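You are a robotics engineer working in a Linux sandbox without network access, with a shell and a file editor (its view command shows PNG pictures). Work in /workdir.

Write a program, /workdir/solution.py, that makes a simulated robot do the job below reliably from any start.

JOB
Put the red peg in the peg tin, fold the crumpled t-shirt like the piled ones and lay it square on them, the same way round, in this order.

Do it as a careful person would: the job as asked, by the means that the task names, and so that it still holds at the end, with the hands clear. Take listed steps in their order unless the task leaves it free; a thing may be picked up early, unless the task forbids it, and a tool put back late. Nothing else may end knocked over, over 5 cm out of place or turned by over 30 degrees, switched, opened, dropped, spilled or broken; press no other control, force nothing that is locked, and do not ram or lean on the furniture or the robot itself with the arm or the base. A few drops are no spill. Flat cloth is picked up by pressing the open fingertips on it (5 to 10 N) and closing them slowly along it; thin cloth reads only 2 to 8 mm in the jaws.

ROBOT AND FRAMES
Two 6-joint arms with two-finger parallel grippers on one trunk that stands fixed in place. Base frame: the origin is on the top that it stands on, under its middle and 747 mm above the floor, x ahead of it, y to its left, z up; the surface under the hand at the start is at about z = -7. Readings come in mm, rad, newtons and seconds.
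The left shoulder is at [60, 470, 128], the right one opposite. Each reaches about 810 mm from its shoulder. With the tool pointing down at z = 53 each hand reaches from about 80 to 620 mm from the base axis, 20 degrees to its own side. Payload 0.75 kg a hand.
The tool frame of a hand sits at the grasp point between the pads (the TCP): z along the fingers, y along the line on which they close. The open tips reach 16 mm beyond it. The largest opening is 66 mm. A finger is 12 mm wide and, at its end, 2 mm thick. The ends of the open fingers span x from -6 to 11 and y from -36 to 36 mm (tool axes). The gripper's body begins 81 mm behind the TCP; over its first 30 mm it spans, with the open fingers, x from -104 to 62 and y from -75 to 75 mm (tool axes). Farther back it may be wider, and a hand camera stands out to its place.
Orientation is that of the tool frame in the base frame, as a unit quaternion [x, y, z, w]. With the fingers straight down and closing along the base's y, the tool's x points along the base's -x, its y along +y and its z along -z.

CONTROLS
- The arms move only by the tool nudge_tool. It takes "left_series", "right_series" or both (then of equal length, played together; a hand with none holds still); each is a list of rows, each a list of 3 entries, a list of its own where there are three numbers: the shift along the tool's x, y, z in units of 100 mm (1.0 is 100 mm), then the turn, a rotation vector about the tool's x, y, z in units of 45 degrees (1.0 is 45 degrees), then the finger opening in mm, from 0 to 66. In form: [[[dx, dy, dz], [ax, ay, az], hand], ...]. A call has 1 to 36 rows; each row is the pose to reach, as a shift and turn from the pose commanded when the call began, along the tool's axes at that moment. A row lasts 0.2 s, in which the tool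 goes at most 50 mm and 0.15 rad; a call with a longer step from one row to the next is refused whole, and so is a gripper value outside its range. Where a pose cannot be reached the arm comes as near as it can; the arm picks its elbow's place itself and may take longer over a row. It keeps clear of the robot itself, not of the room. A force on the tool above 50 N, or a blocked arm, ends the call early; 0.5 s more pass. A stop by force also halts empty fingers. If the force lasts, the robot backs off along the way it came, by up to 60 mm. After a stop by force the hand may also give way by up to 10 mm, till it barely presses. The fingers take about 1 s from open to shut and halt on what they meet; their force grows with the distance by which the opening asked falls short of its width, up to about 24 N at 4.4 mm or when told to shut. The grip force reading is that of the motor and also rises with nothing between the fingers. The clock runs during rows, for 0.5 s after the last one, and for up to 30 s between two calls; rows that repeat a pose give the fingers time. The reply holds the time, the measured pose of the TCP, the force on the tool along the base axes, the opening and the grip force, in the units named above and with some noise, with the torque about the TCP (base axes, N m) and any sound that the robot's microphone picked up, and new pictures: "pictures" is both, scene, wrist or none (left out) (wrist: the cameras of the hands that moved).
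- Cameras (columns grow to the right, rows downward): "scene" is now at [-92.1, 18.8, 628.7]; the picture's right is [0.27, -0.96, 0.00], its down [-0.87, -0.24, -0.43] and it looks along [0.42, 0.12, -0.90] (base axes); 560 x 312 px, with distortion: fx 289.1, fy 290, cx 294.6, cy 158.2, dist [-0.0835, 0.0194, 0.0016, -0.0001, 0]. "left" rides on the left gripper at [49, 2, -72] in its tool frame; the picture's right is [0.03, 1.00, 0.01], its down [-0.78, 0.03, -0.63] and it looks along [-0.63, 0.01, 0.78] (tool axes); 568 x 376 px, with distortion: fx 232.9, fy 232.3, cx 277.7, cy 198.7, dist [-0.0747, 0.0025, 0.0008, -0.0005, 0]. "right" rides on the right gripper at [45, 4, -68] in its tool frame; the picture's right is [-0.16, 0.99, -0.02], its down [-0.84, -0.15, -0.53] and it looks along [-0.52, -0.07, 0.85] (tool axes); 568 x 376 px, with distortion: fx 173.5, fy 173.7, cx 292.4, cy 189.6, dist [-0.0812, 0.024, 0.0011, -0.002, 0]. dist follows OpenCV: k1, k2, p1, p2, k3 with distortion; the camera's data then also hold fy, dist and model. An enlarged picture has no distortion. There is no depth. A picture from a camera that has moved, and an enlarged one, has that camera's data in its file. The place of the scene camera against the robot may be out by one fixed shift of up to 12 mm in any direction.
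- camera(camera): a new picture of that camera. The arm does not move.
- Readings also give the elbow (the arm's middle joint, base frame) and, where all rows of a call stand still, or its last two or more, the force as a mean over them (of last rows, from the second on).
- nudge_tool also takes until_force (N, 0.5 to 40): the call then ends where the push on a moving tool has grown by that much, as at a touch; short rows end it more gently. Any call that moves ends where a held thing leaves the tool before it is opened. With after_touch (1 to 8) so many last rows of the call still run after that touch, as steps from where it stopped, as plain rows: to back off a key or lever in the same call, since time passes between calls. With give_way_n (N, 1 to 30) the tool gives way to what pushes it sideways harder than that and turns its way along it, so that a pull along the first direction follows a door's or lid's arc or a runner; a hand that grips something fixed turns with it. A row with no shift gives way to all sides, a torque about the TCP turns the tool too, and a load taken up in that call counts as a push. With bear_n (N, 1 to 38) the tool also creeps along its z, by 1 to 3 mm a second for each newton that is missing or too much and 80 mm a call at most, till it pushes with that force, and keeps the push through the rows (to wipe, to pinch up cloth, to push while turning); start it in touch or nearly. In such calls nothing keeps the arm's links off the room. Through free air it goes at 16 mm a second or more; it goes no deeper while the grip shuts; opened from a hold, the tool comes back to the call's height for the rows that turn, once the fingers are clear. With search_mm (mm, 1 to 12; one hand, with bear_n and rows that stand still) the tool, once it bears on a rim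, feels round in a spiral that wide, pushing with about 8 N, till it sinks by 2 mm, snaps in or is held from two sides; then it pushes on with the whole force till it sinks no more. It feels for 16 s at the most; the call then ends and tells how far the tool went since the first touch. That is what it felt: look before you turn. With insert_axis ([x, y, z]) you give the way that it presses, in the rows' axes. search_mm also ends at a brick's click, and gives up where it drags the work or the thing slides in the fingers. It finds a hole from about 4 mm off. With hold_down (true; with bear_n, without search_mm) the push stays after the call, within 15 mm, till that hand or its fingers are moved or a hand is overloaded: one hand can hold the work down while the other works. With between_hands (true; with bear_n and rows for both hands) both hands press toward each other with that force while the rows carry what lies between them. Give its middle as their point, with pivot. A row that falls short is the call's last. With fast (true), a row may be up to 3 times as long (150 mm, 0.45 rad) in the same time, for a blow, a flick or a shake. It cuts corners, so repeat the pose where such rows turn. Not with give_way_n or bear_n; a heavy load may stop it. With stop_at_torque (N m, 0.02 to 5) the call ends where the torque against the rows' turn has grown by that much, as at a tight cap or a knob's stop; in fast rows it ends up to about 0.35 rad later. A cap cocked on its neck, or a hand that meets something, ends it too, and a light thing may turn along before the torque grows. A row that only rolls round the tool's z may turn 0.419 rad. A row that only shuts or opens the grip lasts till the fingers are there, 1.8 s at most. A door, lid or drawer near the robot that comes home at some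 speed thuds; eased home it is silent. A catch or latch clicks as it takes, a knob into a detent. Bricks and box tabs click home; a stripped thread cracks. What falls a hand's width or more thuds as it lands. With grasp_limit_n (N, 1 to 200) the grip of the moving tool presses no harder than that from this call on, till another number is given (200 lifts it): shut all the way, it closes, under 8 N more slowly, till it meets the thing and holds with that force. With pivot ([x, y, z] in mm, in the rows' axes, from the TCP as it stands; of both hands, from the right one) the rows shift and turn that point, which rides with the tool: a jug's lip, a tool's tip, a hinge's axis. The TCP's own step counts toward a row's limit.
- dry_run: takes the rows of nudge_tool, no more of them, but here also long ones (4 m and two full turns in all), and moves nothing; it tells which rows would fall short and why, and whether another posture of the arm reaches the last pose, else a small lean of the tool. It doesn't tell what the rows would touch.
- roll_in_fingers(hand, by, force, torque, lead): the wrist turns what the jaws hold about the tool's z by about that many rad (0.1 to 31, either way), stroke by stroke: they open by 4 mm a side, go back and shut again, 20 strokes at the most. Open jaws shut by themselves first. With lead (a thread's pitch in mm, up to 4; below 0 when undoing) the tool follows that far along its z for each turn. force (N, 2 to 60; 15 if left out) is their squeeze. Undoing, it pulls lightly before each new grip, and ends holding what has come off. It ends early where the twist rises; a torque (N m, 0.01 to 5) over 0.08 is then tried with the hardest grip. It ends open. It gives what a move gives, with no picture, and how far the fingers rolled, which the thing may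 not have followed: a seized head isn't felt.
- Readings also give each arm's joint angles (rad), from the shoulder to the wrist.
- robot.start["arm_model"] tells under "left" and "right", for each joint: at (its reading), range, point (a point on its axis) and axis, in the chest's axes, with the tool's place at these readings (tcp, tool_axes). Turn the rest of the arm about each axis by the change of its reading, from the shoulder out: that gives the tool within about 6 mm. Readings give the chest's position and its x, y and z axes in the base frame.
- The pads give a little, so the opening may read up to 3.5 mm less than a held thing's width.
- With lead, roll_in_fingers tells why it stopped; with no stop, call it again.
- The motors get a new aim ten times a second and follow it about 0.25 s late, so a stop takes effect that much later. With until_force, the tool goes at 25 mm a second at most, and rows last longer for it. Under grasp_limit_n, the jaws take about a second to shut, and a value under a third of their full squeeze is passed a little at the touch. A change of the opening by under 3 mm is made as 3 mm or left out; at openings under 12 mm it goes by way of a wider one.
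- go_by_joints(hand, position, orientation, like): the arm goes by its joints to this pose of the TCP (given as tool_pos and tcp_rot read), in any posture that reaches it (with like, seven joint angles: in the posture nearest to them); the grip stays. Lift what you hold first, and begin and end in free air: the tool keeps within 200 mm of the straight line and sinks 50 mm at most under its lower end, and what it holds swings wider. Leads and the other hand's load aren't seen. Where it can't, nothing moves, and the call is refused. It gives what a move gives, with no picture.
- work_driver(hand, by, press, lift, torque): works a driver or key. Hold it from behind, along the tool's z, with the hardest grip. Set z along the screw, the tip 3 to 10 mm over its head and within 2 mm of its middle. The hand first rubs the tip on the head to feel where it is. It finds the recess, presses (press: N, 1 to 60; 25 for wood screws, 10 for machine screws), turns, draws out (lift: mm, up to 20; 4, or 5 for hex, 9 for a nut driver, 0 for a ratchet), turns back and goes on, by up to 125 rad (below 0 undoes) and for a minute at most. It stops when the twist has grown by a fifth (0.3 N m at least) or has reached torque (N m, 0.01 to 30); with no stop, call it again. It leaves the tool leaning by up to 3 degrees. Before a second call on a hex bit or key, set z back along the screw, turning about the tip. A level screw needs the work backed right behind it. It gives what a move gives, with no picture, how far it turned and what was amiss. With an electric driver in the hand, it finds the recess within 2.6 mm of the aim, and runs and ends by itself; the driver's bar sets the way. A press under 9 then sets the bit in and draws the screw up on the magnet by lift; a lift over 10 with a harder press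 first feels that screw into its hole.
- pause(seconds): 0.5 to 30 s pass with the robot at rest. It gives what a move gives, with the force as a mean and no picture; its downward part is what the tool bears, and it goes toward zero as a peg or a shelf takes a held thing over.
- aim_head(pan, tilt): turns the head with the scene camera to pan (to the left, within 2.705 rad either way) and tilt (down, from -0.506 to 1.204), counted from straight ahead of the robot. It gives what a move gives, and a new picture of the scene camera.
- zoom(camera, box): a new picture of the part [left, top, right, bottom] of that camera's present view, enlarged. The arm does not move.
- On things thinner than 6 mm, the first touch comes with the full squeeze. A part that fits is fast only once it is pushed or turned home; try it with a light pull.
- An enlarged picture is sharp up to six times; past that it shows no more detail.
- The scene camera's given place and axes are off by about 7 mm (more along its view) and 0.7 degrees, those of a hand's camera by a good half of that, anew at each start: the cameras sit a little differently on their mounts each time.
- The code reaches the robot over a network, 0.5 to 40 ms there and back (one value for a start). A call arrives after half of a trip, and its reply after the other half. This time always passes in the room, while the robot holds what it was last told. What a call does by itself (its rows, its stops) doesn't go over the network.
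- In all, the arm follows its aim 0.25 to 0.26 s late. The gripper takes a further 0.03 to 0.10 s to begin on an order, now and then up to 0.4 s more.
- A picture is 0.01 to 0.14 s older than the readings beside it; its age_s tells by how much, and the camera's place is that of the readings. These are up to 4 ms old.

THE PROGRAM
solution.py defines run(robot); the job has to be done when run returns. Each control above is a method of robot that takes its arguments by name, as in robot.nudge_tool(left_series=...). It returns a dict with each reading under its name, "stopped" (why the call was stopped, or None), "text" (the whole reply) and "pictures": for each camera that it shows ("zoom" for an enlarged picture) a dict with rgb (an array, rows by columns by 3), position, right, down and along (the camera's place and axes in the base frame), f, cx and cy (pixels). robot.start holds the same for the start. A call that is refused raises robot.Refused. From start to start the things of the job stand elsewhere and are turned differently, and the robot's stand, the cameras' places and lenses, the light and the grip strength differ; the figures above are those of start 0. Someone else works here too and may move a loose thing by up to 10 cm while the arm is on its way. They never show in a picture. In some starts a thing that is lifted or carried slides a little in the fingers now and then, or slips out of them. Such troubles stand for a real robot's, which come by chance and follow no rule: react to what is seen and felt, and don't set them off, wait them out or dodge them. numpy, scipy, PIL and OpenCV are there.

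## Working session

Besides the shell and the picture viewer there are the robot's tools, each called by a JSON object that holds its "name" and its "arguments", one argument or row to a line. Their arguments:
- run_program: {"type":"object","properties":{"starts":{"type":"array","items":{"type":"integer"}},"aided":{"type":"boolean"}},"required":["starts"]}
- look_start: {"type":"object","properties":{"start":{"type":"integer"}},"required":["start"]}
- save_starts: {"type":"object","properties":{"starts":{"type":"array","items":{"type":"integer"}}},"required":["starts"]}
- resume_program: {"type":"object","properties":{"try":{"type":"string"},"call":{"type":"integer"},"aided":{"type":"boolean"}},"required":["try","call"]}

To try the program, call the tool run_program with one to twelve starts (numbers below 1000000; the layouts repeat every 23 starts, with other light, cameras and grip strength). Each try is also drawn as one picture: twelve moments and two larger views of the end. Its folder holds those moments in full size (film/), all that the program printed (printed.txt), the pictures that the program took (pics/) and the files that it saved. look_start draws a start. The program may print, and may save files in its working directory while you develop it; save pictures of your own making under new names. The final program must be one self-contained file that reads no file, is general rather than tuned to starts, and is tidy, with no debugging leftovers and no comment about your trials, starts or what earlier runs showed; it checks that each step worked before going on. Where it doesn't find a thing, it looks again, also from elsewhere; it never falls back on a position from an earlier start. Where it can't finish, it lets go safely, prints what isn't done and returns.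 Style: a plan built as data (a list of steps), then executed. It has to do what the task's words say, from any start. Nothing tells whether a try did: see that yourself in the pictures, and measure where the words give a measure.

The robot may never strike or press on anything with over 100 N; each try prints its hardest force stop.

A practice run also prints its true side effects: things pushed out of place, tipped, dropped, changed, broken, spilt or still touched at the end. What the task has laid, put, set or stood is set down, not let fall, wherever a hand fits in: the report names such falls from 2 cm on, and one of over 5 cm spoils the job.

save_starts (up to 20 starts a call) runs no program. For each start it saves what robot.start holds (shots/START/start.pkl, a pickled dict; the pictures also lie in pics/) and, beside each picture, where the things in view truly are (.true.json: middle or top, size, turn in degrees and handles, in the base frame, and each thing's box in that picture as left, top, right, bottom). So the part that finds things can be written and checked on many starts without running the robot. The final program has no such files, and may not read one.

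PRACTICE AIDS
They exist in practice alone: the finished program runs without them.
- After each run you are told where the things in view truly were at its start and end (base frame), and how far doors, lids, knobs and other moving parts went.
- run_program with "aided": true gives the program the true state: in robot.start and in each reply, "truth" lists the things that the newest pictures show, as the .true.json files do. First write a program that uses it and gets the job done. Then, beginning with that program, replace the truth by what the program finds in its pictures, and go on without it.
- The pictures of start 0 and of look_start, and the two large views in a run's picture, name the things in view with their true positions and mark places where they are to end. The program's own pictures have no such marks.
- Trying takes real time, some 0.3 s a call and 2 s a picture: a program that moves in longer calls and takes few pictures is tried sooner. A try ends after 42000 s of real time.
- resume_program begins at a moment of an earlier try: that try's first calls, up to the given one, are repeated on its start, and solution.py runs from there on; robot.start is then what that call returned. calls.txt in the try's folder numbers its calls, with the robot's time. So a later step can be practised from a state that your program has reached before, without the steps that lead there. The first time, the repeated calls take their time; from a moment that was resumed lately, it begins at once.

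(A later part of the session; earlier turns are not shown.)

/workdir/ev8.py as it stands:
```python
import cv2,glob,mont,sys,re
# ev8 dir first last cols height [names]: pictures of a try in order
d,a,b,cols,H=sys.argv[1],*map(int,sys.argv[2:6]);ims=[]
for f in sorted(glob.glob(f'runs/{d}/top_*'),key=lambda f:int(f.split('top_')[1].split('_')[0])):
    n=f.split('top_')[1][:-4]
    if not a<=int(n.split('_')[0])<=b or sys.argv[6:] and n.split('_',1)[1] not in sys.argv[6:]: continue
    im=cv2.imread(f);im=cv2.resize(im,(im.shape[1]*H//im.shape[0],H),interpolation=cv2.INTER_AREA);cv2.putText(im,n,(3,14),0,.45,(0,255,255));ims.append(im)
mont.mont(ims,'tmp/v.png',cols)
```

View /workdir/tmp/v.png

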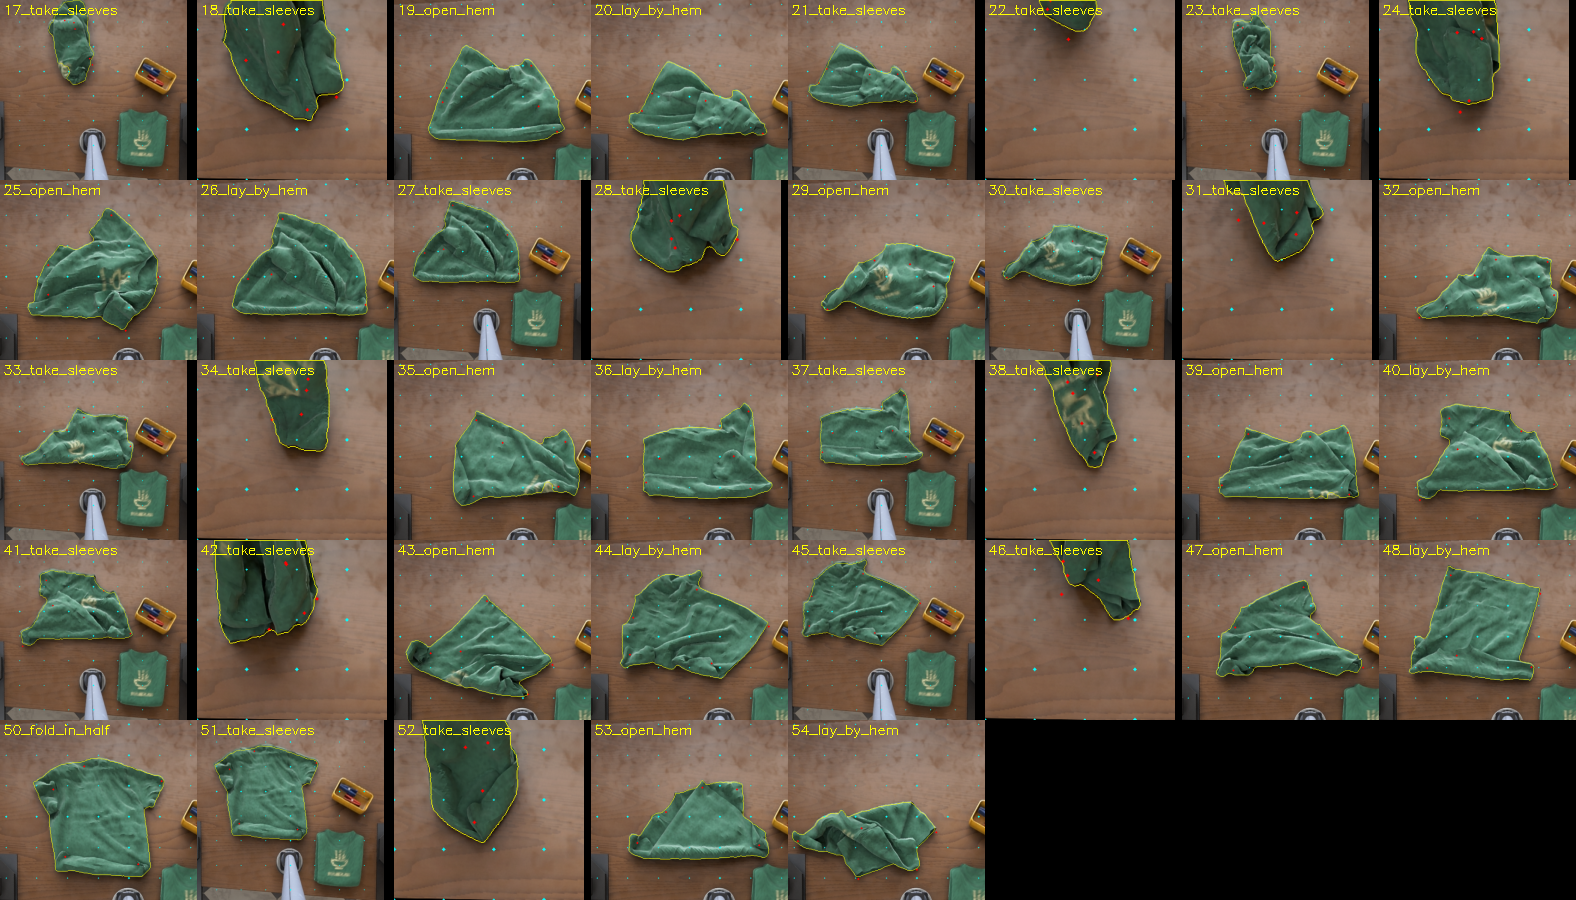

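```bash
cd /workdir && grep -B7 'TROUBLE lay_on_pile the right' runs/052_start508/log.txt | cut -c1-230; echo; grep -B4 'TROUBLE lay_by_sleeves the right' runs/052_start520/log.txt | cut -c1-230; echo; grep -h "\['" runs/052_start*/log.txt | grep -o "\['.*" | sed 's/[0-9.]\+/N/g' | cut -c1-130 | sort | uniq -c | sort -rn | head -12; grep -B3 -A2 'force on the' runs/052_start494/log.txt | cut -c1-260 | head -12; echo; grep -A12 '== fold_in_half' runs/052_start460/log.txt | cut -c1-170; grep -h '^==' runs/052_start379/log.txt | tr '\n' ';'
```

```text
#200 t=347.1 pinch>bear l[267 249   4] o50.2 F[ 0  3 12] 
#201 t=349.8 pinch>bear r[170 137   0] o50.2 F[-1 -2 12] 
#202 t=358.1 take_crease>pinch l[267 247   4] o7.8 F[2 0 9] r[175 137   0] o7.2 F[ 0  4 11] 
#203 t=359.2 take_crease>pinch l[260 253  21] o7.2 F[ 0  0 -6] r[173 128   1] o6.7 F[ 0  1 -3] 
   bite 3 {'left': 7.2, 'right': 6.7}
== take_crease: resume at call 204 t=360.3 real=4580
#205 t=363.9 carry>guide l[333 135 353] o7.0 F[ 3 -2  3] r[198   0 352] o0.0 F[ 0 -2 -2] ['stopped in row 13 (right hand): the held thing left the tool; the commanded pose is now the measured one']
TROUBLE lay_on_pile the right hand has no hold

#773 t=1386.0 take_sleeves>pinch r[310 107   5] o2.2 F[ 0  1 -4] 
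   bite 3 {'right': 2.2}
== take_sleeves: resume at call 774 t=1387.0 real=17077
#775 t=1389.0 carry>guide l[512 176 330] o2.2 F[ 3 -3  2] r[372  54 116] o0.0 F[ 2  3 -1] ['stopped in row 4 (right hand): the held thing left the tool; the commanded pose is now the measured one']
TROUBLE lay_by_sleeves the right hand has no hold

      8 ['stopped in row N (left hand): the held thing left the tool; the commanded pose is now the measured one']
      6 ['stopped in row N (left hand): the force on the tool changed by as much as was asked; the commanded pose now l']
      5 ['stopped in row N (right hand): the force on the tool changed by as much as was asked; the commanded pose now l']
      4 ['stopped in row N (right hand): the held thing left the tool; the commanded pose is now the measured one']
      4 ['stopped in row N (left hand): the force on the tool changed by as much as was asked; the commanded pose now li']
      1 ['stopped in row N (right hand): the force on the tool passed its limit at N N (the readings are from after the']
#39 t=47.0 stow_peg>hover r[406  49  37] o46.4 F[1 2 4] 
#40 t=47.8 stow_peg>hover r[406  48  19] o46.4 F[-1 -1  2] 
#41 t=49.1 stow_peg>lower r[406  48   2] o46.4 F[1 2 5] 
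#42 t=50.2 stow_peg>lower r[406  48   2] o46.5 F[ 0 -1  0] ['stopped in row 1 (right hand): the force on the tool changed by as much as was asked; the commanded pose now l']
#43 t=51.3 stow_peg>grip r[405  45   1] o13.9 F[-3 -8  0] 
#44 t=54.8 carry>guide r[ 306 -207  156] o13.9 F[6 5 2] 
#46 t=56.0 stow_peg>hover r[ 293 -216   61] o13.9 F[0 2 4] 
#47 t=56.7 stow_peg>hover r[ 293 -222   44] o13.9 F[2 2 4] 
#48 t=58.9 stow_peg>lower r[ 295 -220    9] o13.9 F[0 1 6] 
#49 t=59.9 stow_peg>lower r[ 296 -219    8] o13.9 F[-2 -1  0] ['stopped in row 1 (right hand): the force on the tool changed by as much as was asked; the commanded pose now l']
#50 t=60.8 stow_peg>grip r[ 296 -219    8] o23.8 F[-2  0  0] 
#51 t=61.7 execute>stow_peg r[ 291 -223   79] o24.0 F[-1 -1 -5] 

== fold_in_half: resume at call 112 t=189.8 real=2224
   shirt smooth_shoulders [[233, 281, -5], [465, 111, -6], [478, -34, -3], [145, 285, -3], [368, 182, 3]] 0.54 22.0
#114 t=193.2 pinch>hover l[166 261  10] o36.4 F[1 0 2] r[473   8  15] o36.0 F[1 1 4] 
#115 t=193.9 pinch>hover l[159 264   0] o36.4 F[2 0 4] r[471   5   0] o36.0 F[8 8 7] 
#117 t=196.4 pinch>bear l[159 263  -6] o35.4 F[3 0 7] 
#118 t=198.3 pinch>bear r[471   6  -1] o36.0 F[8 8 8] 
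#119 t=200.7 smooth_shoulders>pinch l[159 263  -5] o3.7 F[1 0 6] r[464  13  -1] o0.0 F[5 9 6] 
#120 t=201.8 smooth_shoulders>pinch l[155 271  16] o3.7 F[ 1  0 -5] r[460   3   2] o0.0 F[-2 -2 -6] 
   bite 3 {'left': 3.7, 'right': 0.0}
#121 t=203.7 pinch>bear r[464   7   0] o0.0 F[2 4 3] 
#122 t=204.8 smooth_shoulders>pinch r[471   3  -1] o35.7 F[6 6 6] 
#123 t=205.7 pinch>hover r[473   6  13] o36.0 F[-5 -5  2] 
#124 t=206.4 pinch>hover r[470   5   4] o36.0 F[1 2 3] 
== calibrate: resume at call 22 t=29.8 real=29;== survey: resume at call 27 t=31.3 real=32;== feel_table: resume at call 33 t=43.4 real=43;== stow_peg: resume at call 55 t=67.8 real=72;== clear_pile: resume at call 56 t=68.8 real=73;== survey: resume at call 61 t=70.4 real=76;== take_sleeves: resume at call 76 t=100.2 real=631;== lay_by_sleeves: resume at call 80 t=110.8 real=774;== open_hem: resume at call 82 t=112.0 real=775;== lay_by_hem: resume at call 98 t=152.5 real=1441;== fold_in_half: resume at call 120 t=200.2 real=2423;== smooth_shoulders: resume at call 132 t=224.4 real=2833;== locate_pile: resume at call 135 t=225.7 real=2835;== take_crease: resume at call 144 t=242.0 real=3137;== lay_on_pile: resume at call 156 t=265.8 real=3521;== check_packet: resume at call 158 t=266.9 real=3522;
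```

```bash
cd /workdir && python3 ev8.py 052_start494 12 72 9 150 take_sleeves open_hem lay_by_hem fold_in_half
```

```text
(no output)
```

View /workdir/tmp/v.png

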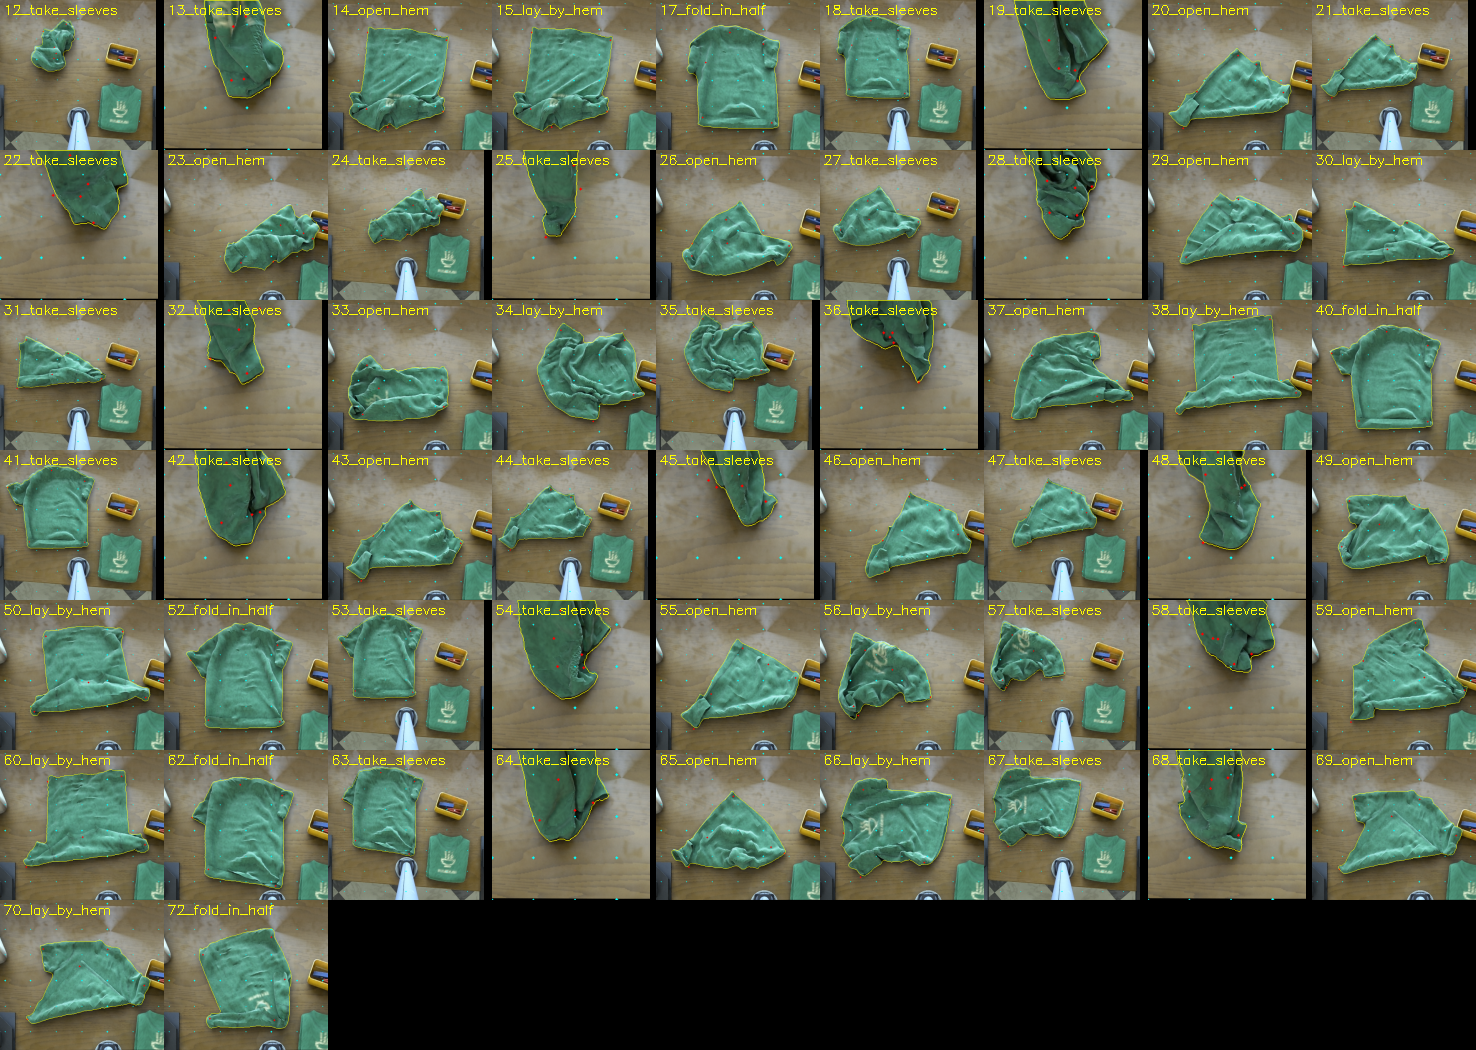

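```bash
cd /workdir; grep "held thing left\|passed its limit" runs/05[0-2]_start*/log.txt runs/04[1-9]_start*/log.txt | sed 's/; the commanded.*//; s/runs.//; s/.log.txt//; s/stopped in //; s/the held thing left the tool/LEFT/' | cut -c1-190; grep -B5 -A3 'passed its limit' runs/052_start494/log.txt | cut -c1-150; grep -A60 '== fold_in_half' runs/052_start460/log.txt | grep 'bite\|TROU'; python3 ev8.py 052_start460 7 12 4 330 smooth_shoulders take_crease
```

```text
050_start246:#85 t=126.6 lay_by_hem>pinch l[439 222   1] o4.8 F[-3  2  1] r[448 -18   3] o5.1 F[0 0 2] ['row 7 (left hand): LEFT
050_start310:#118 t=180.6 lay_on_pile>pinch l[292 237  -2] o11.1 F[-3  2  1] r[191 127   6] o4.5 F[2 9 0] ['row 7 (right hand): LEFT
050_start362:#101 t=154.8 fold_in_half>pinch l[291 233   2] o5.0 F[0 0 2] r[257 -14  -1] o5.6 F[0 1 2] ['row 7 (right hand): LEFT
050_start479:#84 t=116.2 lay_by_hem>pinch l[430 180  -3] o5.7 F[0 0 3] r[437 -66  -5] o5.5 F[-5 -6  0] ['row 7 (right hand): LEFT
051_start340:#124 t=211.8 lay_on_pile>pinch l[240 266  -2] o10.6 F[-2  1  4] r[142 157  -3] o6.8 F[-1  1  1] ['row 7 (right hand): LEFT
051_start362:#134 t=224.8 lay_on_pile>pinch l[246 274   6] o5.8 F[-2  1  3] r[143 154   6] o6.2 F[-1 -7  1] ['row 7 (right hand): LEFT
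051_start505:#100 t=169.4 fold_in_half>pinch l[282 218   1] o4.3 F[ 0 -1  3] r[254 -24   5] o5.9 F[0 0 2] ['row 7 (right hand): LEFT
051_start505:#121 t=204.1 lay_on_pile>pinch l[268 239   3] o9.0 F[-2  0  1] r[166 120   9] o6.2 F[ 0 -4  2] ['row 7 (left hand): LEFT
052_start379:#142 t=239.8 take_crease>pinch l[267 241  -1] o6.5 F[-2  3  2] r[172 137   6] o7.0 F[2 9 1] ['row 7 (right hand): LEFT
052_start487:#133 t=220.2 take_crease>pinch l[265 255  -3] o18.0 F[-2  2  4] r[162 146   2] o19.0 F[ 1 10  1] ['row 5 (left hand): LEFT
052_start494:#135 t=209.7 take_crease>pinch l[259 251   0] o11.2 F[-2  3  2] r[167 131   6] o12.8 F[0 0 2] ['row 6 (left hand): LEFT
052_start494:#187 t=311.6 lay_by_hem>pinch l[473 243  -1] o5.2 F[-2  2  2] r[458 -16   1] o14.8 F[-1 -1  3] ['row 7 (right hand): LEFT
052_start494:#333 t=552.2 pinch>hover l[415 143  -1] o36.4 F[  8 -10   0] r[ 260 -143   32] o36.0 F[ 0 -1  2] ['row 1 (right hand): the force on the tool passed its limit at 60 N (the readin
052_start508:#205 t=363.9 carry>guide l[333 135 353] o7.0 F[ 3 -2  3] r[198   0 352] o0.0 F[ 0 -2 -2] ['row 13 (right hand): LEFT
052_start513:#261 t=440.6 take_sleeves>pinch l[512  84   0] o29.7 F[ 2 -2  0] ['row 2 (left hand): LEFT
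052_start513:#537 t=931.0 lay_by_hem>pinch l[494 179  -1] o6.2 F[ 6 -4  3] r[441 -67   0] o5.6 F[-6 -5  0] ['row 7 (left hand): LEFT
052_start513:#544 t=942.4 lay_by_hem>pinch l[488 180  -1] o5.9 F[ 7 -4  3] ['row 7 (left hand): LEFT
052_start520:#456 t=793.5 lay_by_hem>pinch l[462 224  -3] o5.0 F[-4  2  2] r[468 -30  -1] o5.3 F[3 4 2] ['row 7 (left hand): LEFT
052_start520:#616 t=1084.0 take_sleeves>pinch l[ 384 -107   -4] o5.6 F[-5  9  0] ['row 7 (left hand): LEFT
052_start520:#775 t=1389.0 carry>guide l[512 176 330] o2.2 F[ 3 -3  2] r[372  54 116] o0.0 F[ 2  3 -1] ['row 4 (right hand): LEFT
052_start520:#929 t=1661.9 lay_by_hem>pinch l[489 243  -3] o3.7 F[ 5 -2  3] r[495  -1   5] o5.6 F[ 0 -1  1] ['row 7 (left hand): LEFT
043_start230:#149 t=260.6 fold_in_half>pinch l[283 221  -5] o5.5 F[-2  2  2] r[268 -29  -2] o5.7 F[1 1 2] ['row 7 (left hand): LEFT
043_start240:#148 t=261.8 fold_in_half>pinch l[265 223   1] o5.7 F[ 0 -1  1] r[267 -27   3] o3.9 F[2 4 3] ['row 7 (right hand): LEFT
043_start247:#148 t=274.4 lay_by_hem>pinch l[458 253   0] o5.9 F[-2  2  2] ['row 7 (left hand): LEFT
043_start247:#178 t=336.3 lay_on_pile>pinch l[231 256   7] o13.2 F[0 0 1] r[141 150   6] o13.9 F[0 4 2] ['row 6 (left hand): LEFT
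049_start308:#116 t=202.6 lay_on_pile>pinch l[271 225   4] o11.2 F[-2  1  1] r[181 125   3] o10.4 F[-1 -3  1] ['row 6 (right hand): LEFT
049_start309:#116 t=196.1 lay_on_pile>pinch l[259 217   2] o11.3 F[-3  2  2] r[175 120  10] o10.4 F[ 0 -4  1] ['row 6 (left hand): LEFT
049_start336:#84 t=136.7 lay_by_hem>pinch l[441 279  -3] o31.2 F[-2  1  2] r[464  20   3] o31.2 F[0 1 1] ['row 2 (right hand): LEFT
049_start362:#101 t=169.2 fold_in_half>pinch l[295 232   2] o5.4 F[1 0 1] r[264 -17  -1] o6.1 F[0 1 3] ['row 7 (right hand): LEFT
049_start362:#117 t=199.6 lay_on_pile>pinch l[229 251   7] o7.4 F[-1  0  2] r[144 147   6] o5.8 F[0 9 2] ['row 7 (left hand): LEFT
049_start389:#116 t=180.0 lay_on_pile>pinch l[264 221   0] o7.0 F[-1  0  1] r[178 118   6] o5.8 F[-1 -3  1] ['row 7 (right hand): LEFT
#329 t=547.5 lay_by_sleeves>park l[296 462 185] o40.4 F[-6  0 -4] r[ 302 -444  184] o39.8 F[-2  0 -4] 
== lay_by_sleeves: resume at call 330 t=548.5 real=6893
   shirt open_hem [[399, 172, 0], [197, 270, -2], [422, 66, 6], [344, -133, 14], [290, -146, 34]] 0.52 39.0
hem [array([239.7,  83.6]), array([ 130.2, -241.8])] 80125.875
#332 t=551.2 pinch>hover l[417 156  15] o36.3 F[ 2 -1  3] r[ 259 -148   33] o35.5 F[-1 -1 23] 
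#333 t=552.2 pinch>hover l[415 143  -1] o36.4 F[  8 -10   0] r[ 260 -143   32] o36.0 F[ 0 -1  2] ['stopped in row 1 (right hand): the force on the too
#335 t=554.2 pinch>bear l[417 141  -2] o36.3 F[ 4 -6  9] 
#336 t=556.1 pinch>bear r[ 262 -140   33] o35.9 F[-1  0  9] 
#337 t=557.2 open_hem>pinch l[416 138  -1] o2.4 F[ 4 -7  9] r[ 262 -142   29] o2.2 F[2 2 4] 
   bite 3 {'left': 3.7, 'right': 0.0}
   bite 2 {'right': 0.0}
   bite 1 {'right': 0.0}
   bite 0 {'right': 0.0}
TROUBLE smooth_shoulders the fingers did not take up the cloth
   bite 3 {'left': 3.1, 'right': 0.0}
   bite 2 {'right': 0.0}
```

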